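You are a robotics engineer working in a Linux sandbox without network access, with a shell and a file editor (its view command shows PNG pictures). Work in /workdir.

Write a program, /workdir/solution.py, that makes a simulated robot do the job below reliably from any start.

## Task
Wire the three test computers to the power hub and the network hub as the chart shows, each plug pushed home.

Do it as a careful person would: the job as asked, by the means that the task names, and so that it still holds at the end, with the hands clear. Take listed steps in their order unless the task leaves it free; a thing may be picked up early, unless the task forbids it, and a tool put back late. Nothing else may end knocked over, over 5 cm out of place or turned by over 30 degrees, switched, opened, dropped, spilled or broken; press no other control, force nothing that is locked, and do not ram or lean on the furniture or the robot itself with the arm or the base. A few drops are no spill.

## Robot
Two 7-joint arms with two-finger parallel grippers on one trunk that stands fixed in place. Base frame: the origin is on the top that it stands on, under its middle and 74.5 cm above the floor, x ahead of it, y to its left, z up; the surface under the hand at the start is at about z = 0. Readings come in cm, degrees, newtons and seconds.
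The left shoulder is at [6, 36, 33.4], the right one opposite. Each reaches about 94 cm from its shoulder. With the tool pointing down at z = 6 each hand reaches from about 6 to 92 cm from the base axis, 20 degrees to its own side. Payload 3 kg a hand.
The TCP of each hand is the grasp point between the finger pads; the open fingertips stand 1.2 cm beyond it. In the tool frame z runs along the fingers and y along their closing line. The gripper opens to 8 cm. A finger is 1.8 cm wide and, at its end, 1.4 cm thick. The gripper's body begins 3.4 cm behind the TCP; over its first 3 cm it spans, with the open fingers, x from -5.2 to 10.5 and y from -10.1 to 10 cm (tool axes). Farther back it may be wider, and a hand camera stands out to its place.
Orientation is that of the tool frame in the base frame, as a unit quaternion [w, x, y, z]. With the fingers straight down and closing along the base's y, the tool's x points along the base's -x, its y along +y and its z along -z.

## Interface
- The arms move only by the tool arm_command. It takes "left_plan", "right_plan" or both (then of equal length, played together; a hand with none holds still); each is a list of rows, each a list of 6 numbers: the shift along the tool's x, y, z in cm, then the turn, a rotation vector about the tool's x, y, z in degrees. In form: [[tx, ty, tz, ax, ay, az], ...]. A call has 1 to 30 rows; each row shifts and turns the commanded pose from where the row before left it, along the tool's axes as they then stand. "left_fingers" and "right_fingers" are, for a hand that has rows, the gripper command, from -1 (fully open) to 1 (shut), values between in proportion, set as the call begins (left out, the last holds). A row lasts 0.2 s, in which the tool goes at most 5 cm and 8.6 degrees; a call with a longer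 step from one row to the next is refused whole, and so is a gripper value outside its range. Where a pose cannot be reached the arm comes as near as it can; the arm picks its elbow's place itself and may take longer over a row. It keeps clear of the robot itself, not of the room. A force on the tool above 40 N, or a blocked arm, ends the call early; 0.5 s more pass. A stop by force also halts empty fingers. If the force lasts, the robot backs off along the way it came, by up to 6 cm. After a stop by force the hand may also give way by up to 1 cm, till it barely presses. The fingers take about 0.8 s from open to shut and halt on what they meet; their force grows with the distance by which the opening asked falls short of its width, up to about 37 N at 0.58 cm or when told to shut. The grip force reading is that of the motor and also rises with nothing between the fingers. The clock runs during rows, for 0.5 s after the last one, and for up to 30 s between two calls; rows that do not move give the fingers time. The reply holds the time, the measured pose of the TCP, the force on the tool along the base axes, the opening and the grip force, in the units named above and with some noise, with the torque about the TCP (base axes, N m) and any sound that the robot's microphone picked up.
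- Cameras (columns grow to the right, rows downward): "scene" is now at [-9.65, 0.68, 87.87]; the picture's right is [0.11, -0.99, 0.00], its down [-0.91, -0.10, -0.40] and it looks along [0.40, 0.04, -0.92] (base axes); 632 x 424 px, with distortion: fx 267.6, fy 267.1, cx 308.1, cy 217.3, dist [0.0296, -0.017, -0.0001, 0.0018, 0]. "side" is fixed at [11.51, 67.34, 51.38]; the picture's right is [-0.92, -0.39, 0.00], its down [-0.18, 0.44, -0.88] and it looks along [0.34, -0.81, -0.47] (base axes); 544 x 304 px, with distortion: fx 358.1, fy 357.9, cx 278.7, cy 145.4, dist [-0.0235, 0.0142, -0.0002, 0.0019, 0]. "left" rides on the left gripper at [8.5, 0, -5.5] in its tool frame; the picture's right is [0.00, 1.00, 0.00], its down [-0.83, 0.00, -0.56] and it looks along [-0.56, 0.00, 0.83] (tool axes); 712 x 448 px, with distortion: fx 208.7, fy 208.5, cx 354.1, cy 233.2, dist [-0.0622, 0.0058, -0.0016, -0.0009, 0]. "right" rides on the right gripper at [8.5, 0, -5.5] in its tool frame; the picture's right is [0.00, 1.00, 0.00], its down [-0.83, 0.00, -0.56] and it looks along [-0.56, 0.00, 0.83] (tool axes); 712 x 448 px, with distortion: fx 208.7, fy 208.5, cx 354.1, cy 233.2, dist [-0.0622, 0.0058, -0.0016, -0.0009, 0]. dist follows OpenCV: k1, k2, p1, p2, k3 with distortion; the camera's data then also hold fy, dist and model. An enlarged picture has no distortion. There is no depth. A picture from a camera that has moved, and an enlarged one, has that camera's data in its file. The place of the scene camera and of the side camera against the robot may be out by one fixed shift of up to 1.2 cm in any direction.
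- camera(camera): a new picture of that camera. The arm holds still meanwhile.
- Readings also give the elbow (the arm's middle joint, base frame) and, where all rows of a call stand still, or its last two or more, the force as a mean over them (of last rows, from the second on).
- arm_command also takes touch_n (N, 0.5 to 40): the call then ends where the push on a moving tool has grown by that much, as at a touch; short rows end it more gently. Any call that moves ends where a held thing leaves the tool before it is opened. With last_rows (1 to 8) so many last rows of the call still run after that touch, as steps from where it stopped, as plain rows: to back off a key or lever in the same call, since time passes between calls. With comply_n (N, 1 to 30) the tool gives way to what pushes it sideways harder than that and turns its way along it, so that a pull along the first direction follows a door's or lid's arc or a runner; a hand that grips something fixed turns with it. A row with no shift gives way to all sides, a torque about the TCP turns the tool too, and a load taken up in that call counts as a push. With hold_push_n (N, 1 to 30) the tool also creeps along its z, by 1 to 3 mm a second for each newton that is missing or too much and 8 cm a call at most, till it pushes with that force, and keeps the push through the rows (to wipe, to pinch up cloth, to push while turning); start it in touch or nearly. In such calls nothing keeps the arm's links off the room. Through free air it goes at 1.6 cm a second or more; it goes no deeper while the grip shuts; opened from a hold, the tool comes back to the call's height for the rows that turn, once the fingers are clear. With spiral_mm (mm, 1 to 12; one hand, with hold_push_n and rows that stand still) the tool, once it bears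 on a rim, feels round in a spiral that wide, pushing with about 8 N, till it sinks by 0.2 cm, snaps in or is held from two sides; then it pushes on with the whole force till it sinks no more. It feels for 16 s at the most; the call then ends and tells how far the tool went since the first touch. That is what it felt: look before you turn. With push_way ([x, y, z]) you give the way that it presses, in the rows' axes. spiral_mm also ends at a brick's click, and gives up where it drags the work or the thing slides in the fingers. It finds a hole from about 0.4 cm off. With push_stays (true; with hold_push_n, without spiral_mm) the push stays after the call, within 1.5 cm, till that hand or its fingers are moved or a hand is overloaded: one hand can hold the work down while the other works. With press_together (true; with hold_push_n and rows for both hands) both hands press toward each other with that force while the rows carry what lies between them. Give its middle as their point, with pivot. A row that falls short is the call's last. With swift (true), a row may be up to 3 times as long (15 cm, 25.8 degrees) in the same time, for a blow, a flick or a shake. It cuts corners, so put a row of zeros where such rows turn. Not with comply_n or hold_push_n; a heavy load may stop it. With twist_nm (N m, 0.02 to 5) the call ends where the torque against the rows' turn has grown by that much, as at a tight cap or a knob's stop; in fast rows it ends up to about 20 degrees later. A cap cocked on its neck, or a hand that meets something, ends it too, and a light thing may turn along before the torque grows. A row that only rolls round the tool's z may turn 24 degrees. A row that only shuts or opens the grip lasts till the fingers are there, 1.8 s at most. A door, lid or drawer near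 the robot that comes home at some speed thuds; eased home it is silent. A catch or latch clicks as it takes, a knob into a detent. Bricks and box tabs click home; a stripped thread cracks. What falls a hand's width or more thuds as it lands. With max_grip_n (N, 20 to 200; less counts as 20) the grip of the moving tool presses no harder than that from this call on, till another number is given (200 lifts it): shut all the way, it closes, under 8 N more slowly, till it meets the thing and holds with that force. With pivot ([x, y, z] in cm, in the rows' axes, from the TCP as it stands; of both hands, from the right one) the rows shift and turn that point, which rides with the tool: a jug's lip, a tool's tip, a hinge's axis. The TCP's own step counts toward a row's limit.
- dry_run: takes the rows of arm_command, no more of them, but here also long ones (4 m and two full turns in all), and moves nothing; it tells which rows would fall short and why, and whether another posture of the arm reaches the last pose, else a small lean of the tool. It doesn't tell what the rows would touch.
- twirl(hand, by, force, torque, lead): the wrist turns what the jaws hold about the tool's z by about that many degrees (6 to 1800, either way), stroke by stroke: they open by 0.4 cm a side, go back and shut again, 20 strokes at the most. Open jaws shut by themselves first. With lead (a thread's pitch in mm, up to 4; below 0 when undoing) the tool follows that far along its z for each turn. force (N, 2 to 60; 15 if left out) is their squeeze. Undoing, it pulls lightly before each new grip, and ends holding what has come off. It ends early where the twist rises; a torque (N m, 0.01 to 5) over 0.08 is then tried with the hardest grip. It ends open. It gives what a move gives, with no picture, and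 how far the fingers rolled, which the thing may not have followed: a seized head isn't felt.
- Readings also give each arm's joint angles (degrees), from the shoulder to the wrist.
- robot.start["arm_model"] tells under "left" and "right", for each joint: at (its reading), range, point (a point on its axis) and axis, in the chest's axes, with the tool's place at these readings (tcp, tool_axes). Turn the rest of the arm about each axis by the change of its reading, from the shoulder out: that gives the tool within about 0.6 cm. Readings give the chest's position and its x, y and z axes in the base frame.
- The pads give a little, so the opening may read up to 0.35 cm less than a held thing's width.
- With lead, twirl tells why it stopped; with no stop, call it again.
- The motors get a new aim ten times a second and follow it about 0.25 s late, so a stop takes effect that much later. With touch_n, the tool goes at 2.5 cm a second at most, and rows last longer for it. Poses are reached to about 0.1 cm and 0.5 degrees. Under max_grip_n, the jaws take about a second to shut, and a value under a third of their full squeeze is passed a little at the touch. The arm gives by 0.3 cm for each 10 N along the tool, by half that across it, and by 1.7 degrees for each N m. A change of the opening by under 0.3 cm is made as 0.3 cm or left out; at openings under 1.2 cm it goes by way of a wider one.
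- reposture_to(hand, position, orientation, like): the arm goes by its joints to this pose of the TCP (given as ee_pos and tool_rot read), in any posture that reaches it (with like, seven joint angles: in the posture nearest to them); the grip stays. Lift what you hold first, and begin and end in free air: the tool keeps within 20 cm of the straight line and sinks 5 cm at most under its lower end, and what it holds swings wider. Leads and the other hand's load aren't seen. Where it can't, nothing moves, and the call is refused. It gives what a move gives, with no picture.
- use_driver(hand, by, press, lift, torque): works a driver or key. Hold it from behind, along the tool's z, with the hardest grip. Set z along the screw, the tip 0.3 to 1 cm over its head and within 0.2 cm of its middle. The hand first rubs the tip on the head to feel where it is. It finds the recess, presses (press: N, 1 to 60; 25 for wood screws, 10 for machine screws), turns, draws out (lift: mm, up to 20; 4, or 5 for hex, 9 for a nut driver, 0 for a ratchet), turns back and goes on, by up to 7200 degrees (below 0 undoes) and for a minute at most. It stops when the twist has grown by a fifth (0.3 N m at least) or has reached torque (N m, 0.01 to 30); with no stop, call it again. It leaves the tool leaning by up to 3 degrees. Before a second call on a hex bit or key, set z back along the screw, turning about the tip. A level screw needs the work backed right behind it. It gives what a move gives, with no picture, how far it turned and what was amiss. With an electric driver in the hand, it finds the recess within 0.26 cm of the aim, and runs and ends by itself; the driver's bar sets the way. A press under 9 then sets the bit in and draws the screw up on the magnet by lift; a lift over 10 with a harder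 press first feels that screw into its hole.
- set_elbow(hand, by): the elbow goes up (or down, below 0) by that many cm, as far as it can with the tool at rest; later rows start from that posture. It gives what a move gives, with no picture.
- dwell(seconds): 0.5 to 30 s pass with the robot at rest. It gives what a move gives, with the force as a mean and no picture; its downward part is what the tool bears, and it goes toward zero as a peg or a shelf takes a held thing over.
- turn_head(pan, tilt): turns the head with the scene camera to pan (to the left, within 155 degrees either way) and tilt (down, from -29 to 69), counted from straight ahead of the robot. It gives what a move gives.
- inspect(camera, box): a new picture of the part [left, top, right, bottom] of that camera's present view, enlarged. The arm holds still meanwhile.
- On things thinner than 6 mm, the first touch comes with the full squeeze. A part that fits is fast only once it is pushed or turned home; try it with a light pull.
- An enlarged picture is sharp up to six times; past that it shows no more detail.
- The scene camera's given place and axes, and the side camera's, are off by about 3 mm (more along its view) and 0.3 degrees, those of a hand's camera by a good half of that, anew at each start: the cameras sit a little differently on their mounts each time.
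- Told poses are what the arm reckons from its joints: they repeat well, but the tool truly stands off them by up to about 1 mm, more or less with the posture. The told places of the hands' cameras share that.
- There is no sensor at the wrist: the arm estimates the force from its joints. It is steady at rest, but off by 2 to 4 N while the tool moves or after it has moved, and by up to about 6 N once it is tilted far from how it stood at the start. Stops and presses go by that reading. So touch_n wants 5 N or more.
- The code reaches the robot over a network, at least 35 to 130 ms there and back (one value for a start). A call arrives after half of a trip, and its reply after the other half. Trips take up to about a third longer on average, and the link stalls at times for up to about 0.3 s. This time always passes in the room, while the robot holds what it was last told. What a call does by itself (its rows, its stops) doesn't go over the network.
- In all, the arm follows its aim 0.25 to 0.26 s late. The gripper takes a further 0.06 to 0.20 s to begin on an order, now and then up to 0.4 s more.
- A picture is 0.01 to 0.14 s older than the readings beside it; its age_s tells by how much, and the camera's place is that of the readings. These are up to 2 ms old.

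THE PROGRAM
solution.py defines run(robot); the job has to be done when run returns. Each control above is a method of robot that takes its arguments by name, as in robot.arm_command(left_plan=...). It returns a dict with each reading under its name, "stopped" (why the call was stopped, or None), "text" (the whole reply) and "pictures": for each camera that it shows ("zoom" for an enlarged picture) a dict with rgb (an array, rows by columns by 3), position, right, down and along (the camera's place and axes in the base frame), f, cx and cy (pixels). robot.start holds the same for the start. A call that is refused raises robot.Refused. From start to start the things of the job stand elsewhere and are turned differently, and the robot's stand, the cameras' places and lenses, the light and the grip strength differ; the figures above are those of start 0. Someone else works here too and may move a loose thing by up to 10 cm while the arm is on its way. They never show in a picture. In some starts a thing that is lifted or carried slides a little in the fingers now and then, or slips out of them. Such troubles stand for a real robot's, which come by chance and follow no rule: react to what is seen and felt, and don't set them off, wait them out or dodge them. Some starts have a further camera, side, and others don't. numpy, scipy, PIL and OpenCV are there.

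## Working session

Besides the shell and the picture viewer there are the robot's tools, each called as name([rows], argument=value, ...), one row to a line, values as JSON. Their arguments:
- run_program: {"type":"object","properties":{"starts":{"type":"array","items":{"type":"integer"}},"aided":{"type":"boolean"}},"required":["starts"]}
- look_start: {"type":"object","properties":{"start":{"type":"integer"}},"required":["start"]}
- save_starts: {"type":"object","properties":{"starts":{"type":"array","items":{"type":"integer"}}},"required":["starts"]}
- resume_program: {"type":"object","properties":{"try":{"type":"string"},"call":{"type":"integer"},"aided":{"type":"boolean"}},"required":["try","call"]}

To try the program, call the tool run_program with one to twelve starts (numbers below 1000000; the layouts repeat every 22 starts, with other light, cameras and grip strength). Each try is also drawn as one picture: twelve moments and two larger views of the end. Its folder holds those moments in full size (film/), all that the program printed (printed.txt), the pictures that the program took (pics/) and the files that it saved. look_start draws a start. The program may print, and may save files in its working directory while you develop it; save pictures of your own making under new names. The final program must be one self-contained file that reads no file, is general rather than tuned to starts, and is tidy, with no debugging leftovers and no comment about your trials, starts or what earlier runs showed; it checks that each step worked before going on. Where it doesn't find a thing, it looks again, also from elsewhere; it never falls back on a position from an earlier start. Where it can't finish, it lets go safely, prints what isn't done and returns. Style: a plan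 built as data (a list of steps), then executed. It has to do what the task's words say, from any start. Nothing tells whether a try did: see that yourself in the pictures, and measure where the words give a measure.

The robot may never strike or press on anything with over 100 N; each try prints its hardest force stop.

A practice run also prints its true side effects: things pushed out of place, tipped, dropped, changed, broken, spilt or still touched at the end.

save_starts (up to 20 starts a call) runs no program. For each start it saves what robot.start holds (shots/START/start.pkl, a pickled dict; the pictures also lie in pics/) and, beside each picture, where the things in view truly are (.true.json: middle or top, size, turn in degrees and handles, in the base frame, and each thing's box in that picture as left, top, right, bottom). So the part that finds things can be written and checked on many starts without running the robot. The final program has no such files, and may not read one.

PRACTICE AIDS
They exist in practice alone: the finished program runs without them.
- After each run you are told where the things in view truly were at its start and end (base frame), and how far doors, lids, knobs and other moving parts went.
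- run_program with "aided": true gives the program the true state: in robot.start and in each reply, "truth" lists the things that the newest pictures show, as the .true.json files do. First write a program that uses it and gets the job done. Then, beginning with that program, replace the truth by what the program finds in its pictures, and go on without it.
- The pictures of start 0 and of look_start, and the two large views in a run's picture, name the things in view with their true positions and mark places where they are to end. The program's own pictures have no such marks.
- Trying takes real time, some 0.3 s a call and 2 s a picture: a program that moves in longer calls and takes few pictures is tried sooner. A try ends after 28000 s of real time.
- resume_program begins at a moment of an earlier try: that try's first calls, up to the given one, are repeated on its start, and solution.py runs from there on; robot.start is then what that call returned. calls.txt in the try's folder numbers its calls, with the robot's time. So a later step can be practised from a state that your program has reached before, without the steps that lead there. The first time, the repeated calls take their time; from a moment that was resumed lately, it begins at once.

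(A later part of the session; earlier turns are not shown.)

View /workdir/tmp/a.png

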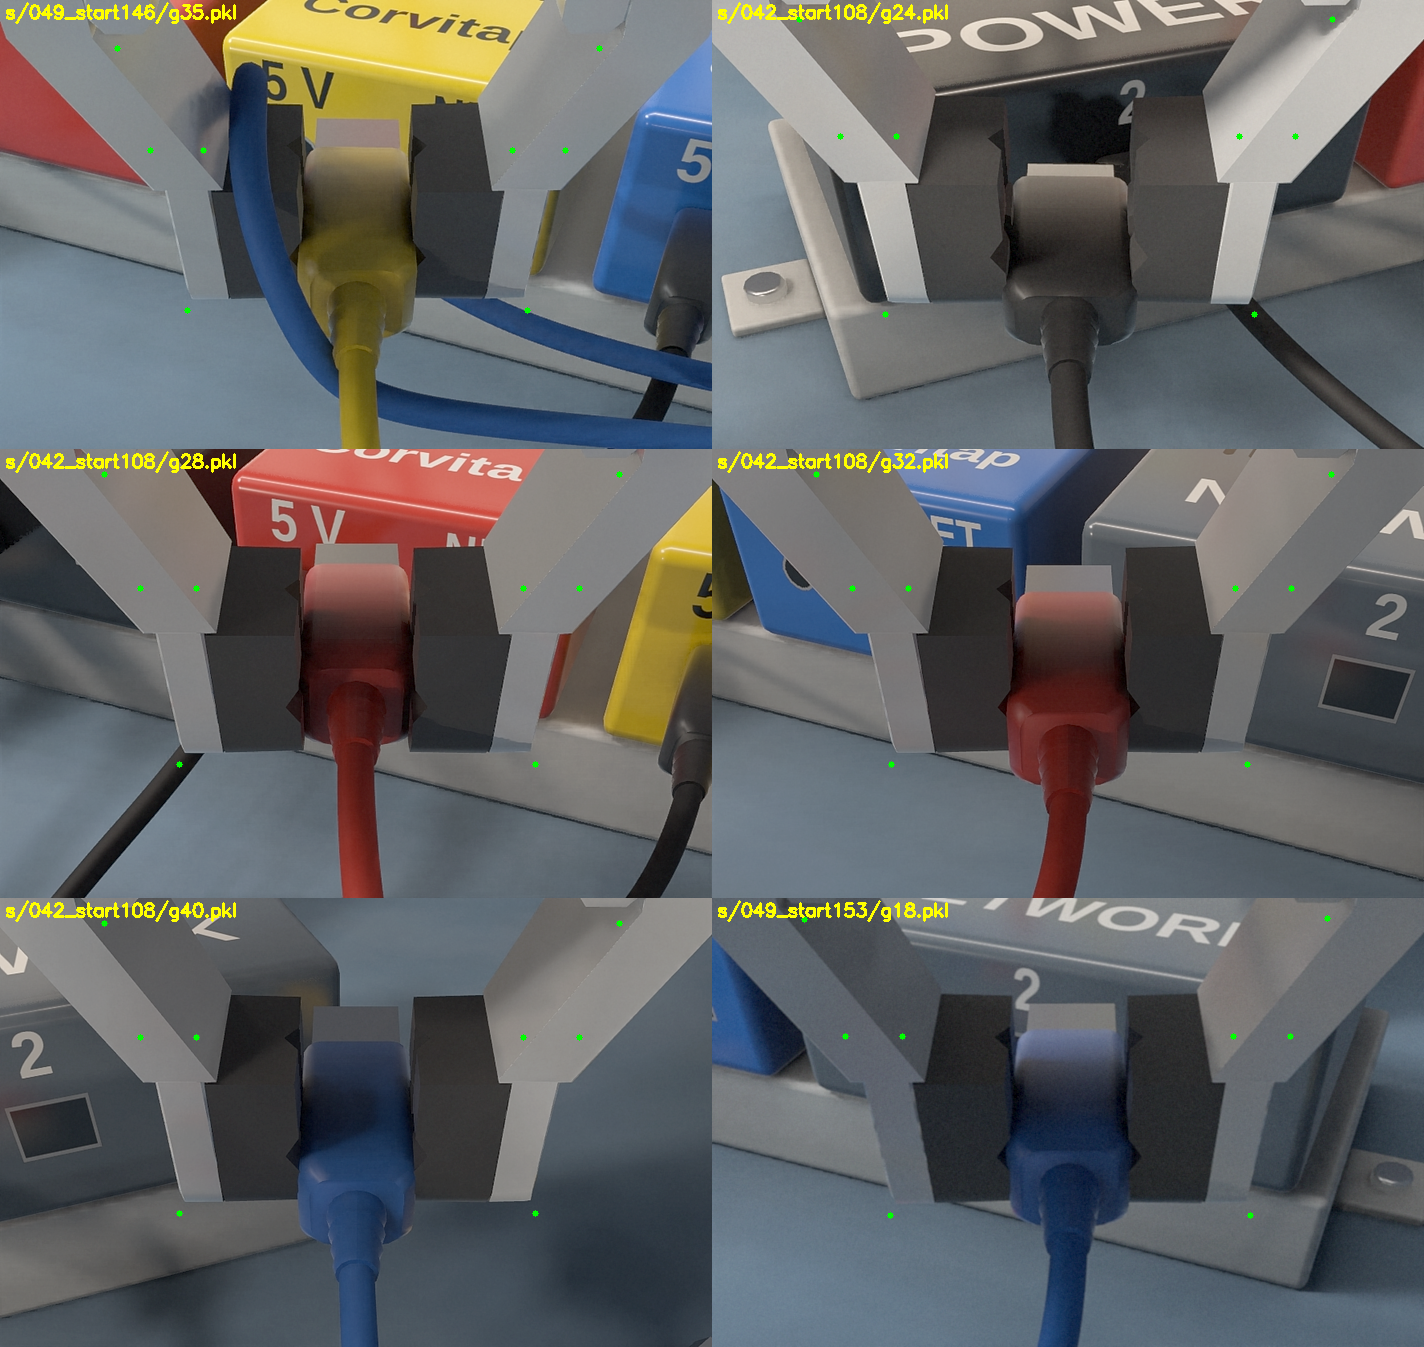

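```bash
cd /workdir; ls; ls dev dev/parts tmp | head -120; wc -l dev/parts/*.py; cat dev/build.sh
```

```text
__pycache__
dev
log.txt
pics
runs
shots
solution.py
start0
tmp
dev:
b.py
base.py
build.sh
e.py
ed.py
exp1.py
exp10.py
exp2.py
exp3.py
exp4.py
exp5.py
exp6.py
exp7.py
exp8.py
exp9.py
exphead.py
f.py
g.py
h.py
h2.py
h3.py
harness.py
k2.py
kin.py
lay.py
lay2.py
log.txt
m.py
mock.py
p.py
parts
q.py
s.py
t.py
u.py
v1.py
w.py
z.py

dev/parts:
10_geom.py
20_fingers.py
30_rig.py
35_chart.py
40_leads.py
45_arm.py
50_grasp.py
55_grip.py
70_hand.py
80_job.py

tmp:
D.pkl
a.png
a1.png
a2.png
b.png
before_tidy.py
c.png
c.py
e.py
f1.py
f2.py
f3.py
f4.py
g.png
k3.py
k4.py
k5.py
k6.py
l1.py
m_left0.png
m_left1.png
m_left2.png
m_right0.png
m_right1.png
m_right2.png
m_scene0.png
m_scene1.png
m_scene2.png
mont.py
o1.txt
o2.txt
ortho.py
parts_013
parts_018
parts_v21
parts_v22
parts_v23
parts_v24
parts_v25
parts_v26
parts_v27
res.py
snag.py
sol_old.py
t1.py
t10.py
t11.py
t12.py
t13.py
t14.py
t15.py
t16.py
t17.py
t18.py
t2.py
t20.py
t21.py
t22.py
t23.py
t24.py
t25.py
t26.py
t27.py
t28.py
t29.py
t3.py
t30.py
   195 dev/parts/10_geom.py
    25 dev/parts/20_fingers.py
    81 dev/parts/30_rig.py
   104 dev/parts/35_chart.py
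   383 dev/parts/40_leads.py
    69 dev/parts/45_arm.py
   384 dev/parts/50_grasp.py
    87 dev/parts/55_grip.py
   123 dev/parts/70_hand.py
   690 dev/parts/80_job.py
  2141 total
#!/bin/bash
cd /workdir; if [ "$1" = final ]; then cat dev/parts/*.py > solution.py; else cat dev/parts/*.py dev/harness.py $@ > solution.py; fi; python -m py_compile solution.py && wc -l solution.py
```

```bash
cd /workdir; cat dev/parts/80_job.py
```

```text
# ------------------------------------------------------------------ the order of the wires

End = namedtuple("End", "plug socket trouble hooked")


def side_of(wire, socket):
    """1 for the left socket of a wire, -1 for the right one."""
    return np.sign(2 * socket.y - sum(end.y for end in wire.sockets))


def hook_pulls(rig, loops, wire, plug, socket):
    """How far each hung wire is dragged aside when a plug whose cable lies under it is lifted over to a socket.

    It counts for more where the plug's cable will bend away from the pull, since the hook then can't slide off.
    """
    y, pulls = across_of(rig, plug.xy), []
    for other, loop in loops.items():
        low, high = sorted(end.y for end in other.sockets)
        leftward = (socket.y - (low if y < low else high)) * (y <= high)
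        rightward = ((high if y > high else low) - socket.y) * (y >= low)
        stuck = (rightward if side_of(wire, socket) > 0 else leftward) > 0
        under = smoothstep(within([loop], [plug.xy, *plug.cable[:13:3]]), -1.5, -0.3)
        pulls.append(under * (max(leftward, rightward, 0.0) + 4.0 * stuck))
    return np.array(pulls)


def loose_end(rig, loops, wire, plug, socket, trouble=0.0):
    """A plug with its socket, and whether it would hook a hung wire badly on its way there."""
    return End(plug, socket, trouble, bool((hook_pulls(rig, loops, wire, plug, socket) > 4.5).any()))


def match_ends(rig, loops, wire, lead):
    """The plugs of a free lead with their sockets, and the trouble of moving each one first, least first.

    The first move should open the fold wide, so that the other plug only turns where it lies: a narrow fold pushes
    it against the rig, and a taut cable drags it. The first plug can be freed from a hook, the second one hardly.
    Like plugs go to the side on which they leave the fold, so that crossed ones come apart.
    """
    across = {plug: across_of(rig, plug.xy) for plug in lead}
    if wire.colour == "black":
        sockets = dict(zip(sorted(lead, key=lambda plug: -plug.width),
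                           sorted(wire.sockets, key=lambda socket: socket.kind)))
    else:
        sockets = dict(zip(sorted(lead, key=lambda plug: across_of(rig, plug.half[-11])),
                           sorted(wire.sockets, key=lambda socket: socket.y)))
    pulls = {plug: ((hook_pulls(rig, loops, wire, plug, sockets[plug]) / 6) ** 2).sum() for plug in lead}
    ends = []
    for plug, socket in sockets.items():
        gap, way = (socket.y - across[plug.partner]) * side_of(wire, socket), max(depth_of(rig, plug.xy) - 4, 4.0)
        span = np.hypot(gap, depth_of(rig, plug.partner.xy) - BODY - RELIEF)
        trouble = (0.7 * max(3 - gap, 0) + 0.03 * way * max(10 - gap, 0) + 0.03 * max(gap - 18, 0)
                   + 0.3 * max(span - 28, 0) + min(pulls[plug], 1.0) + min(2 * pulls[plug.partner], 6.0)
                   + 6.0 * plug.pinned)
        ends.append(loose_end(rig, loops, wire, plug, socket, trouble))
    return sorted(ends, key=lambda end: end.trouble)


def in_the_way(course, lead):
    """How much a cable along a course would hinder taking the plugs of a lead."""
    return sum(smoothstep(np.linalg.norm(course - plug.xy, axis=1).min(), 3.6, 2.0) for plug in lead)


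def clasped(crossed):
    return len({crossing.under for crossing in crossed}) == 2


def buried(crossed):
    return {crossing.under for crossing in crossed} == {True}


def upset(rig, crossed, ends, other):
    """How much the wiring of a lead would upset another that crosses it.

    One that lies wholly on top is thrown into disorder. Where the two are clasped, one has to go first: the other
    is lifted where it lies on top near a plug, and dragged along.
    """
    if not clasped(crossed):
        return 7.0 * buried(crossed)
    middle = across_of(rig, middle_of(other))
    away = {plug: (socket.y - across_of(rig, plug.xy)) * np.sign(across_of(rig, plug.xy) - middle)
            for plug, socket, *_ in ends}
    return sum(np.interp(behind, [8.0, 15.0], [2.5, 0.4]) + 0.15 * max(away[plug], 0.0)
               for plug, behind, under in crossed if under)


def order_wires(bench, hung, wires, leads):
    """The wires in the order that leaves the fewest plugs under cables, each with where its lead lies."""
    rig, crossed = bench.rig, {pair: crossings(bench, *pair) for pair in itertools.permutations(leads, 2)}

    @functools.cache
    def hindered(wire, lead, other):
        return (in_the_way(np.concatenate([plug.half for plug in other]), lead)
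                + upset(rig, crossed[lead, other], match_ends(rig, {}, wire, lead), other))

    @functools.cache
    def alone(wire, lead, before):
        loops = {**hung, **{other: likely_loop(rig, other) for other in before}}
        depths = [within([loop], [plug.xy]) for loop in loops.values() for plug in lead]
        covered = np.interp(depths, [-3.5, 0, 4, 7], [0, 0.7, 0.8, 0.3]).sum()
        return match_ends(rig, loops, wire, lead)[0].trouble + covered

    @functools.cache
    def shaken(lead, later):
        """A lead drags along one that it is clasped with, which upsets any that lies on top of that one."""
        return 5.0 * sum(clasped(crossed[lead, a]) and buried(crossed[a, b])
                         for a, b in itertools.permutations(later, 2))

    def trouble(order):
        order, total = [(wire, lead) for wire, lead in order if lead], 0.0
        for k, (wire, lead) in enumerate(order):
            before, later = frozenset(other for other, _ in order[:k]), frozenset(other for _, other in order[k + 1:])
            total += alone(wire, lead, before) + shaken(lead, later)
            total += sum(hindered(wire, lead, other) for other in later)
        return total

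    shares = []
    for colour in sorted({wire.colour for wire in wires}):
        own = [wire for wire in wires if wire.colour == colour]
        found = ([lead for lead in leads if lead[0].colour == colour] + [None] * len(own))[:len(own)]
        shares.append([list(zip(own, share)) for share in itertools.permutations(found)])
    best = min((order for share in itertools.product(*shares) for order in itertools.permutations(sum(share, []))),
               key=trouble)
    return [(wire, lead and middle_of(lead)) for wire, lead in sorted(best, key=lambda item: item[1] is None)]


# ------------------------------------------------------------------ the job

class Job:
    """The state of the work, and the steps that advance it; each step tells whether it worked.

    One hand works at a time while the other is parked. Each suits the side of the bench away from its shoulder.
    """

    VIEWPOINTS = ((-14.0, -1.0), (-9.0, 9.0), (-9.0, -9.0), (-17.0, 5.0))

    def __init__(self, robot):
        self.robot, self.sounds = robot, []
        self.hands = [Hand(robot, name, self.sounds) for name in ("right", "left")]
        self.hand = self.wires = self.doubted = None
        self.seated, self.loops, self.failures, self.fumbles, self.drags_left = {}, {}, [], 0, 18
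        self.setbacks, self.droops, self.tippings, self.snags = Counter(), Counter(), Counter(), Counter()

    @property
    def rig(self):
        return self.hand.rig

    @property
    def room(self):
        return Room(self.hand, self.seated, self.loops)

    def room_for(self, hand, *poses):
        """The room of either hand, once it has gone to its lookout and on through some poses."""
        return Room(hand, self.seated, self.loops, [self.lookout(hand), *poses])

    def over_rig(self, x, y, z, pitch=0.0):
        return Pose(at_height(on_rig(self.rig, [x, y, 0.0]), z), self.rig[3], pitch)

    def lookout(self, hand, viewpoint=0):
        """The pose from which a hand sees the whole bench in front of the rig."""
        x, y = self.VIEWPOINTS[viewpoint % len(self.VIEWPOINTS)]
        eye = at_height(on_rig(hand.rig, [x, y, 0.0]), 45.0)
        eye[1] = np.clip(eye[1], hand.arm.shoulder[1] - 54, hand.arm.shoulder[1] + 54)
        return camera_pose(eye, hand.rig[3], -25.0)

    def come_up(self, viewpoint=0):
        """Brings the hand to a lookout; the last part by the joints, where a straight way would twist the arm."""
        hand, lookout = self.hand, self.lookout(self.hand, viewpoint)
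        if np.linalg.norm(hand.aim.place - lookout.place) < 0.5:
            return
        way, goal = [hand.aim, *self.room.retreat(hand.aim)], lookout
        if abs(hand.aim.yaw - self.rig[3]) > 120:
            goal = hand.aim.at(28.0)._replace(pitch=-10.0)
        elif not self.room.passes(*way[1:], lookout):
            goal = way[-1].toward(lookout, 0.5)
        hand.move(*way[1:], goal, rest=2)
        if goal is not lookout or abs(hand.joints[2]) > 12:
            hand.swing_to(lookout)

    def hands_in_turn(self):
        return sorted(self.hands, key=lambda hand: hand is not self.hand)

    def use(self, hand):
        """Parks the working hand if it is the other one, and brings this one over the bench."""
        if hand is not self.hand:
            if self.hand:
                self.come_up()
                self.hand.park()
            self.hand = hand
            hand.swing_to(self.lookout(hand))

    # -------------------------------------------------------------- getting ready

    def find_rig(self):
        rig = spot_rig(View(self.robot.start["pictures"]["scene"]))
        for hand in self.hands:
            hand.park()
        for pan in (0.0, -30.0, 30.0):
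            if rig is None:
                self.robot.turn_head(pan=pan, tilt=60.0)
                rig = spot_rig(View(self.robot.camera(camera="scene")["pictures"]["scene"]))
        for hand in self.hands:
            hand.rig = rig
        return rig is not None

    def measure_sockets(self):
        """Lets each hand measure the sockets for itself; one that can't takes no part in the work."""
        self.hands = [hand for hand in self.hands if self.calibrate(hand)]
        if self.hands:
            self.use(self.hands[-1])
        return bool(self.hands)

    def face_sockets(self, y, back, zoom, **fingers):
        """A picture of the sockets round a place in their row, or None where the arm doesn't get to."""
        for pitch in (0.0, -10.0, -20.0):
            pose = self.over_rig(-back - 0.08 * pitch, y, 10.0, pitch)
            if self.hand.arm.may_reach(pose) and self.room.passes(pose):
                self.hand.move(pose, rest=2, **fingers)
                return self.hand.look(on_rig(self.rig, [0.0, y, 0.5]), zoom)
        return None

    def calibrate(self, hand):
        """Calibrates a hand's camera on its open fingers, then fits the rig to the rims of the sockets."""
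        self.use(hand)
        middle = [socket for socket in SOCKETS.values() if abs(socket.y) < 11]
        for y, back in ((0.0, 3.0), (2.0, 4.5), (-3.0, 2.0), (4.0, 3.0)):
            view = self.face_sockets(y, back, 2.2, opening=8.0)
            shift = view and camera_shift(view, hand.opening)
            if shift is not None:
                hand.shift = shift
                view.eye = view.tcp + view.tool @ (CAMERA_PLACE + shift)
                rig, share = fit_rims([view], search_rims(view, self.rig, middle), middle, [1, 1, 1, 2])
                if share > 0.5:
                    views = [view, self.face_sockets(17.0, back, 3.0), self.face_sockets(-17.0, back, 3.0)]
                    rig, share = fit_rims(list(filter(None, views)), rig, list(SOCKETS.values()), [1, 1, 1, 2])
                if share > 0.5:
                    hand.rig = rig
                    return True
        return False

    def read_wiring(self):
        for hand, (x, y, z) in itertools.product(self.hands[::-1], ((3, 0, 36), (0, 3, 33), (5, -3, 40), (-4, 0, 36))):
            pose = self.over_rig(x, y, z)
            if hand.arm.may_reach(pose):
                self.use(hand)
                hand.move(self.over_rig(-3.0, y, z), pose, rest=1)
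                self.wires = read_chart(hand.look(on_rig(self.rig, [14.0, 0.0, 5.0]), 2.2), self.rig)
                if self.wires:
                    return True
        return False

    # -------------------------------------------------------------- looking

    def survey(self, viewpoint=0):
        """The map of the whole bench in front of the rig; notes where the joined wires hang."""
        self.come_up(viewpoint)
        views = [self.hand.look(at_height(on_rig(self.rig, [-17.0, side, 0.0]), 0.0), 2.45) for side in (14.0, -14.0)]
        bench = Bench(views, self.rig, on_rig(self.rig, [-18.0, 0.0, 0.0]), (22.0, 42.0))
        self.loops = {wire: traced_loop(bench, wire) for wire in self.wires if self.joined(wire)}
        return bench

    def loose_leads(self, bench, colour):
        wires = [wire for wire in self.wires if wire.colour == colour and not self.joined(wire)]
        anchors = [socket for wire in wires for socket in wire.sockets if socket in self.seated]
        return find_leads(bench, colour, len(wires), anchors, self.seated) if wires else []

    def free_leads(self, bench):
        return [lead for colour in bench.maps for lead in self.loose_leads(bench, colour) if not lead[1].socket]

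    def joined(self, wire):
        return all(socket in self.seated for socket in wire.sockets)

    def close_pose(self, hand, plug):
        """The pose from which a hand best sees a plug from above, or None."""
        room, middle = self.room_for(hand), at_height(plug.xy - 1.5 * heading(plug.yaw)[:2], 21.0)
        away = unit(at_height(middle - hand.arm.shoulder, 0.0))
        options = sorted(itertools.product((0, 3, -3, 6, -6), (-25, -35, -12, 0), (0, 30, -30)),
                         key=lambda option: 0.3 * abs(option[0]) + 0.03 * abs(option[1] + 25) + 0.01 * abs(option[2]))
        poses = (camera_pose(middle + ahead * away, hand.rig[3] + yaw, pitch) for ahead, pitch, yaw in options)
        return next((pose for pose in poses if room.admits(pose, 8.0) and room.passes(pose)), None)

    def look_closely(self, pose, plug):
        """The map round a plug from above, and the plug on it; None for a plug that has gone."""
        middle = at_height(plug.xy - 1.5 * heading(plug.yaw)[:2], 0.0)
        self.hand.move(pose, rest=1)
        bench = Bench([self.hand.look(middle, 2.4)], self.rig, middle, (12.0, 14.0), 0.05)
        return bench, refine_plug(bench, plug)

    # -------------------------------------------------------------- making room

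    def drag(self, plugs, choose):
        """Moves a lead along the bench by the best grasp that choose(room, plug) finds; tells whether there is one."""
        options = []
        for hand, (rank, plug) in itertools.product(self.hands_in_turn(), enumerate(plugs if self.drags_left else ())):
            trouble = 1.0 * (hand is not self.hand) + 0.7 * rank
            grasp = all(trouble < total for total, *_ in options) and choose(self.room_for(hand), plug)
            if grasp:
                options.append((trouble + grasp.cost, hand, plug, grasp))
        if options:
            _, hand, plug, grasp = min(options, key=lambda option: option[0])
< truncated lines 302-401 >
...d.socket)
        lift = hand.tcp[2] - grasp_pose(grasp).place[2] + roll_lift(grasp.roll, grasp.opening)
        empty = sorted(set(wire.sockets) - set(self.seated), key=lambda socket: socket != end.socket)
        socket = next((socket for socket in empty if self.holds_plug_for(socket)), None)
        on_its_side = not socket and any(abs(hand.gripped - SHAPES[other.kind].height) < 0.09 for other in wire.sockets)
        droop, left = 0.0, grasp_pose(grasp)
        if grasp.leave:
            hand.move(grasp.leave, stride=0.5, touch_n=6.5)
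            if hand.stopped and self.snags[end.socket] < 2:
                self.snags[end.socket] += 1
                self.failures.append(grasp.hold.xy)
                return self.release()
            left = hand.aim.at(left.place[2])
        if socket and grasp.direct:
            if self.push_in(socket, planned_grip(socket.kind, grasp.pitch, behind, lift), end.hooked):
                self.seated[socket] = wire.colour
                return
            droop = self.droops[socket]
        else:
            self.failures.append(end.plug.xy)
        shares = (0.0,) if behind > TAIL else (1.0, 0.6, 0.3, 0.0)
        pitches = [grasp.pitch + (-1) ** grasp.backward * share * (droop + 10) for share in shares]
        rest = choose_rest(bench, self.room, end.plug, grasp, end.socket, side, pitches, self.failures)
        self.tippings[end.socket] += on_its_side
        count = self.tippings[end.socket]
        if not (rest and on_its_side and count > 1 and self.tip_over(rest, count)):
            self.put_down(rest or left, 4.0 if behind > TAIL + 0.3 else TRAVEL_Z)

    def holds_plug_for(self, socket):
        return SHAPES[socket.kind].width - 0.09 < self.hand.gripped < SHAPES[socket.kind].widest

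    def pick_up(self, plug, grasp):
        """Takes hold as planned, and tells whether something of about the right thickness is in the fingers.

        A grasp with no opening only sets the shut fingers down. Where sweeping keeps failing it is left out, since it
        also moves a plug that lies on top of the cable.
        """
        hand, pose, thin = self.hand, grasp_pose(grasp), grasp.hold.behind > TAIL
        if not hand.move(pose.at(TRAVEL_Z + 1), opening=grasp.opening, rest=1):
            hand.unreached.append(pose)
            return False
        spot = at_height(pose.place, 0.5)
        if self.doubted is None or np.linalg.norm(plug.xy - self.doubted) > 0.5:
            fresh = Bench([hand.look(spot, 3.0)], self.rig, spot, (6.0, 6.0), 0.05)
            if not still_there(fresh, plug, grasp.hold.behind):
                self.doubted = plug.xy
                return False
        if grasp.entry and self.fumbles % 3 != 2:
            hand.move(grasp.entry.at(TRAVEL_Z), opening=0.0, rest=3)
            if hand.move(grasp.entry, stride=0.5, touch_n=9.0):
                hand.move(pose.moved(SWEEP_LIFT * UP), stride=0.4, touch_n=9.0)
            hand.set_fingers(grasp.opening)
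        else:
            hand.move(pose.moved(3.8 * UP), stride=1.0)
        if not hand.stopped:
            hand.move(pose, stride=0.3, touch_n=9.0)
        if np.linalg.norm(hand.tcp - pose.place) < 0.45:
            hand.set_fingers(0.0)
            if not grasp.opening or 0.19 < hand.gripped < (0.8 if thin else 1.75):
                self.fumbles = 0
                return True
            hand.set_fingers(grasp.opening)
        elif not hand.stopped:
            hand.unreached.append(pose)
        self.failures.append(pose.place[:2])
        self.fumbles += 1
        self.withdraw()
        return False

    def square_up(self, socket, grasp):
        """Takes a plug that the fingers have caught by its edges anew with the hand rolled; returns the grasp."""
        hand, widest = self.hand, SHAPES[socket.kind].widest
        for roll in (0.0, 13.0, -13.0) if socket.kind != "round" else ():
            rolled = grasp._replace(roll=roll, opening=widest + 0.5)
            if hand.gripped > widest and self.room.clears(grasp_pose(rolled), rolled.opening):
                hand.move(hand.aim.moved(0.3 * UP), opening=rolled.opening, rest=2)
                hand.move(grasp_pose(rolled), stride=0.3, touch_n=9.0)
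                hand.set_fingers(0.0)
                grasp = rolled
        return grasp

    def carry(self, pose, z=TRAVEL_Z):
        """Takes what the hand holds over the other cables to above a pose; tells whether it still holds it."""
        hand, width = self.hand, self.hand.opening
        if hand.rise_to(z, stride=0.5, touch_n=7.0):
            hand.move(pose.at(hand.aim.place[2]), stride=0.5, touch_n=7.0)
        return hand.opening > max(0.6 * width, 0.1)

    def put_down(self, pose, z):
        """Lays down what the hand holds: along the bench where the way is short, else by way of a height."""
        hand = self.hand
        if np.linalg.norm(pose.place - hand.aim.place) < 7.0:
            hand.move(hand.aim.at(max(hand.aim.place[2], pose.place[2] + 0.6)), stride=0.5)
            hand.move(pose.moved(0.6 * UP), stride=0.5, touch_n=7.0)
        elif not self.carry(pose, z):
            return self.release()
        down = pose._replace(place=at_height(hand.aim.place, pose.place[2] + 0.1), yaw=hand.aim.yaw)
        hand.move(down, stride=0.5, touch_n=9.0)
        self.release()

    def release(self):
        self.hand.set_fingers(self.hand.opening + 1.2)
        self.withdraw()

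    def withdraw(self):
        """Takes the empty hand up from among the cables with its fingers close together.

        Above them it opens, to free a cable that is wedged between them; one that still clings is slackened.
        """
        hand = self.hand
        hand.rise_to(3.8, stride=1.0)
        hand.set_fingers(1.3)
        for aside in (0.0, 3.0, -6.0):
            if (hand.rise_to(TRAVEL_Z + 2, stride=0.8, touch_n=6.5)
                    and hand.move(*self.room.retreat(hand.aim), opening=4.0, stride=0.8, touch_n=6.5)):
                return
            slack = hand.aim.at(TRAVEL_Z).moved(turn(self.rig[3]) @ [2.0, aside, 0.0])
            if hand.stopped and self.room.admits(slack, 1.3):
                hand.move(slack, opening=1.3, stride=0.5, touch_n=9.0)

    def tip_over(self, rest, count):
        """Rolls a plug that lay on its side and lets it settle, one way or the other by turns."""
        hand, above = self.hand, rest.at(8.5)
        for roll in np.array([55.0, -55.0]) * (-1) ** count:
            rolled = above._replace(roll=roll)
            away = rolled.moved(-5.0 * rolled.axes[:, 2])
            if self.room.clears(rolled, 3.0) and self.room.passes(above, rolled, away, above.at(14.0)):
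                if self.carry(above, above.place[2]):
                    hand.move(rolled, rest=1)
                hand.set_fingers(3.0)
                hand.move(away, above.at(14.0), stride=2.0)
                return True
        return False

    def look_at_grip(self, socket, grip, hooked):
        """Brings the held plug before its socket, nose first, and measures on the way how it sits in the fingers.

        A hooked cable slides off toward the back when the plug is turned well into its way.
        """
        hand, views = self.hand, []
        ready = pushing_pose(self.rig, socket, grip, -LOOK_GAP)
        ready = ready.at(max(TRAVEL_Z, ready.place[2] + 1.2))
        side = np.copysign(1.0, in_rig(self.rig, ready.place)[1] - in_rig(self.rig, hand.tcp)[1])
        hand.rise_to(TRAVEL_Z, stride=1.5)
        for angle in (55 * side, 22 * side, -22 * side, 0.0)[not hooked:]:
            aside = ready.moved(-1.5 * heading(self.rig[3]))._replace(yaw=ready.yaw + angle)
            way = [hand.aim.toward(aside, 0.15)._replace(yaw=aside.yaw), aside] if abs(angle) > 30 else [aside]
            if self.room.passes(*way, ready):
                break
        for poses in (way, [ready]):
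            hand.move(*poses, stride=1.5, rest=1)
            views.append(hand.look(hand.tcp + 0.7 * hand.axes[:, 2], 4.0))
        return measure_grip(views, socket.kind, grip)

    def push_in(self, socket, grip, hooked):
        """Pushes the held plug home and lets go. A miss is felt round in a spiral, a jam is eased by tilting."""
        hand, shape, forward = self.hand, SHAPES[socket.kind], heading(self.rig[3])

        def snapped():
            """A pop after the snap was another plug's if the hand is still at the socket."""
            short = (home.place - hand.tcp) @ forward
            return "snap" in self.sounds[heard:] and (self.sounds[-1] == "snap" or short < 0.25)

        for attempt, tilt in enumerate((0.0, 0.0, 5.0, -5.0)):
            seen = self.look_at_grip(socket, grip, hooked and not attempt)
            if not shape.width - 0.2 < hand.gripped < shape.widest + 0.1:
                return False
            if not attempt:
                self.droops[socket] = 30.0 * (self.droops[socket] < 15) if seen is None else 0.7 * (seen[2] - grip[2])
            grip = grip if seen is None else seen
            for lean in (tilt, tilt - 3.0, tilt + 3.0):
                before, home = (pushing_pose(self.rig, socket, grip, depth, lean) for depth in (-0.7, shape.tip))
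                if self.room.clears(home.moved(-0.6 * forward), shape.width) and self.room.passes(before, home):
                    break
            else:
                return False
            heard = len(self.sounds)
            hand.move(before.moved(-0.7 * forward), stride=0.5, touch_n=12.0)
            hand.move(before, stride=0.5, rest=2)
            hand.move(before, rest=1)
            hand.move(home.moved(0.9 * forward), stride=0.2, touch_n=24.0, loaded=True)
            if not snapped():
                hand.shift_by(-0.1 * forward, loaded=True)
                hand.command([STILL] * 2, hold_push_n=25.0, spiral_mm=5.0, push_way=(hand.axes.T @ forward).tolist())
                hand.take_measured()
            if snapped():
                self.let_go(shape)
                return True
            hand.shift_by(((before.place - hand.tcp) @ forward - 0.7) * forward, stride=0.4)
        return False

    def let_go(self, shape):
        """Eases the push on a plug in its socket, opens just enough and rises."""
        hand, forward = self.hand, heading(self.rig[3])
        hand.shift_by(((hand.tcp - hand.aim.place) @ forward) * forward, loaded=True)
        hand.set_fingers(shape.width + 0.45)
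        hand.shift_by(4.0 * UP - 0.2 * forward, stride=1.0)

    # -------------------------------------------------------------- checking

    def press_home(self, socket):
        """Takes the plug in a socket and presses it home; a socket found empty is noted as such."""
        shape, forward = SHAPES[socket.kind], heading(self.rig[3])
        for hand, pitch in itertools.product(self.hands_in_turn(), (4, 12, -4, -10)):
            pose = pushing_pose(hand.rig, socket, planned_grip(socket.kind, pitch, 0.5), shape.tip)
            if self.room_for(hand).passes(pose.at(TRAVEL_Z + 2), pose):
                self.use(hand)
                hand.rise_to(TRAVEL_Z + 2)
                hand.move(pose.at(TRAVEL_Z + 2), opening=shape.width + 0.5, rest=2)
                if hand.move(pose, stride=0.3, touch_n=9.0):
                    hand.set_fingers(0.0)
                    if self.holds_plug_for(socket):
                        hand.shift_by(2.0 * forward, stride=0.2, touch_n=22.0, loaded=True)
                    else:
                        del self.seated[socket]
                return self.let_go(shape)

    def check_seats(self):
        """Looks at the plugs that were put in and presses home the doubtful ones, or all if a loose one isn't seen."""
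        pops, sound = self.sounds.count("pop"), set()
        self.sounds.clear()
        for y in (18.2, 8.0, 0.0, -8.0, -18.2):
            sockets = [socket for socket in self.seated if abs(socket.y - y) < 4]
            for hand in self.hands_in_turn() if sockets else ():
                self.use(hand)
                hand.rise_to(TRAVEL_Z + 2)
                view = self.face_sockets(y, 3.0, 4.0, opening=8.0)
                if view:
                    sound |= {socket for socket in sockets if sits_home(view, self.rig, socket)}
                    break
        doubtful = [socket for socket in self.seated if socket not in sound]
        for socket in sorted(self.seated if len(doubtful) < pops else doubtful, key=lambda socket: socket.y):
            self.press_home(socket)

    # -------------------------------------------------------------- the end

    def lay_out(self, count):
        """Finds so many free leads, from other places if need be, and draws back those that lie too near the rig."""
        found = []
        while len(found) < len(self.VIEWPOINTS) and not any(len(leads) >= count for _, leads in found):
            bench = self.survey(len(found))
            found.append((bench, self.free_leads(bench)))
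            if any(self.draw_back(bench, lead) for lead in found[-1][1]):
                found = []
        return max(found, key=lambda item: len(item[1]))

    def plan_wiring(self):
        """The wires still to be joined, each with where its lead lies: begun ones first, troublesome ones last."""
        self.check_seats()
        wires = [wire for wire in self.wires if not self.joined(wire) and self.setbacks[wire] < 3]
        fresh = [wire for wire in wires if self.seated.keys().isdisjoint(wire.sockets)]
        order = [(wire, None) for wire in wires if wire not in fresh]
        if fresh:
            bench, leads = self.lay_out(len(fresh))
            order += order_wires(bench, self.loops, fresh, leads)
        return sorted(order, key=lambda item: self.setbacks[item[0]])

    def stand_clear(self):
        if self.hand:
            self.hand.set_fingers(max(self.hand.opening + 0.4, 1.9))
            self.come_up()


Step = namedtuple("Step", "what action arguments")


def run(robot):
    job = Job(robot)
    preparation = [Step("find the rig", job.find_rig, ()),
                   Step("measure the sockets", job.measure_sockets, ()),
                   Step("read the chart", job.read_wiring, ())]
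    for step in preparation:
        if not step.action(*step.arguments):
            job.stand_clear()
            print(f"Nothing is wired: could not {step.what}.")
            return
    for _ in range(12):
        try:
            plan = [Step(f"join {wire.sockets[0].name} to {wire.sockets[1].name}", job.connect, (wire, near))
                    for wire, near in job.plan_wiring()]
            if not plan:
                break
            for step in plan:
                if not step.action(*step.arguments):
                    break
        except robot.Refused:
            job.stand_clear()
    job.stand_clear()
    undone = [f"Not done: {a.name} to {b.name}." for _, (a, b) in job.wires if not {a, b} <= set(job.seated)]
    print("\n".join(undone) or "All six leads are in as the chart shows.")
```

```bash
cd /workdir; sed -n 296,405p dev/parts/80_job.py
```

```text
            trouble = 1.0 * (hand is not self.hand) + 0.7 * rank
            grasp = all(trouble < total for total, *_ in options) and choose(self.room_for(hand), plug)
            if grasp:
                options.append((trouble + grasp.cost, hand, plug, grasp))
        if options:
            _, hand, plug, grasp = min(options, key=lambda option: option[0])
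            self.use(hand)
            self.drags_left -= 1
            if self.pick_up(plug, grasp):
                hand.move(grasp.leave, stride=0.5, touch_n=6.5)
                self.release()
        return bool(options)

    def draw_back(self, bench, lead):
        """Draws back a free lead if a plug of it lies too near the rig."""
        shift, near = way_back(bench, lead), [plug for plug in lead if depth_of(self.rig, plug.xy) <= NEAREST]
        return shift is not None and self.drag(sorted(near, key=lambda plug: depth_of(self.rig, plug.xy)),
                                               lambda room, plug: choose_draw(bench, room, plug, shift, self.failures))

    def fetch(self, bench, ends, misses):
        """Pulls a plug into the open that can't be made out, or that lies so near the rig that it can't be taken."""
        unseen = [end.plug for end in ends if not end.plug.score]
        near = [end.plug for end in ends if misses > 1 and depth_of(self.rig, end.plug.xy) < ROOMY]
        return (self.drag(unseen, lambda room, plug: choose_fetch(bench, room, plug, self.failures))
                or self.drag(near, lambda room, plug: choose_rake(bench, room, plug, self.failures))
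                or self.drag(near, lambda room, plug: choose_fetch(bench, room, plug, self.failures)))

    def unhook(self, bench, end):
        """Swings a plug out from under the hung wires if it would hook one of them."""
        side = np.sign(end.socket.y - across_of(self.rig, end.plug.xy))
        return end.hooked and self.drag([end.plug],
                                        lambda room, plug: choose_swing(bench, room, plug, side, self.failures))

    def make_room(self, bench, ends, misses):
        """Moves a lead whose loose ends can't be taken well where they lie; tells whether it set about it."""
        return (ends and self.unhook(bench, ends[0])
                or len(ends) == 2 and self.draw_back(bench, [end.plug for end in ends])
                or misses > 0 and self.fetch(bench, ends, misses))

    # -------------------------------------------------------------- one wire

    def loose_ends(self, wire, leads, near):
        """The plugs that could go in next, each with its socket."""
        empty = [socket for socket in wire.sockets if socket not in self.seated]
        if len(empty) == 1:
            return [loose_end(self.rig, self.loops, wire, a, empty[0]) for a, b in leads if b.socket in wire.sockets]
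        free = sorted((lead for lead in leads if not lead[1].socket),
                      key=lambda lead: 0 if near is None else np.linalg.norm(middle_of(lead) - near))
        return match_ends(self.rig, self.loops, wire, free[0]) if free else []

    def choose_end(self, bench, ends):
        """Picks the end and the hand that suit best and looks closely; returns the end, its plug and the grasp."""
        options = []
        for end, hand in itertools.product(ends, self.hands):
            cramped = max(52 - np.linalg.norm(end.plug.xy - hand.arm.shoulder[:2]), 0.0)
            options.append((end.trouble + 0.03 * cramped + 0.4 * (hand is not self.hand), end, hand))
        ranked = []
        for trouble, end, hand in sorted(options, key=lambda option: option[0]):
            pose = all(trouble < total for total, *_ in ranked) and self.close_pose(hand, end.plug)
            room = pose and self.room_for(hand, pose)
            grasp = room and choose_grasp(bench, room, end.plug, end.socket, self.failures, self.droops[end.socket])
            if grasp:
                ranked.append((trouble + grasp.cost, end, hand, pose))
        for _, end, hand, pose in sorted(ranked, key=lambda option: option[0]):
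            self.use(hand)
            close, plug = self.look_closely(pose, end.plug)
            grasp = plug and choose_grasp(close, self.room, plug, end.socket, self.failures, self.droops[end.socket])
            if grasp:
                return end, plug, grasp
            self.come_up()
        return None

    def connect(self, wire, near):
        """Plugs in both ends of a wire, moving a plug to a better place first where it lies badly.

        It breaks off where another plug has come out meanwhile.
        """
        misses, drags, others = 0, 0, set(self.seated) - set(wire.sockets)
        for _ in range(14):
            if self.joined(wire) or misses > len(self.VIEWPOINTS):
                break
            self.come_up(misses)
            if "pop" in self.sounds:
                self.check_seats()
                if not others <= set(self.seated):
                    return False
            bench = self.survey(misses)
            ends = self.loose_ends(wire, self.loose_leads(bench, wire.colour), near)
            most_drags = 2 + 2 * len(self.seated.keys() & wire.sockets) + bool(misses)
            if drags < most_drags and self.make_room(bench, ends, misses):
                drags += 1
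                continue
            choice = self.choose_end(bench, [end for end in ends if end.plug.score])
            if not choice:
                misses += 1
                continue
            end, plug, grasp = choice
            near = plug.partner.xy
            if self.pick_up(plug, grasp):
                self.deliver(bench, wire, end, self.square_up(end.socket, grasp))
        self.setbacks[wire] += not self.joined(wire)
        return self.joined(wire)

    def deliver(self, bench, wire, end, grasp):
        """Takes the held plug to the socket that it fits, or else lays it down where it can be taken better."""
        hand, behind, side = self.hand, grasp.hold.behind, side_of(wire, end.socket)
        lift = hand.tcp[2] - grasp_pose(grasp).place[2] + roll_lift(grasp.roll, grasp.opening)
        empty = sorted(set(wire.sockets) - set(self.seated), key=lambda socket: socket != end.socket)
        socket = next((socket for socket in empty if self.holds_plug_for(socket)), None)
        on_its_side = not socket and any(abs(hand.gripped - SHAPES[other.kind].height) < 0.09 for other in wire.sockets)
```

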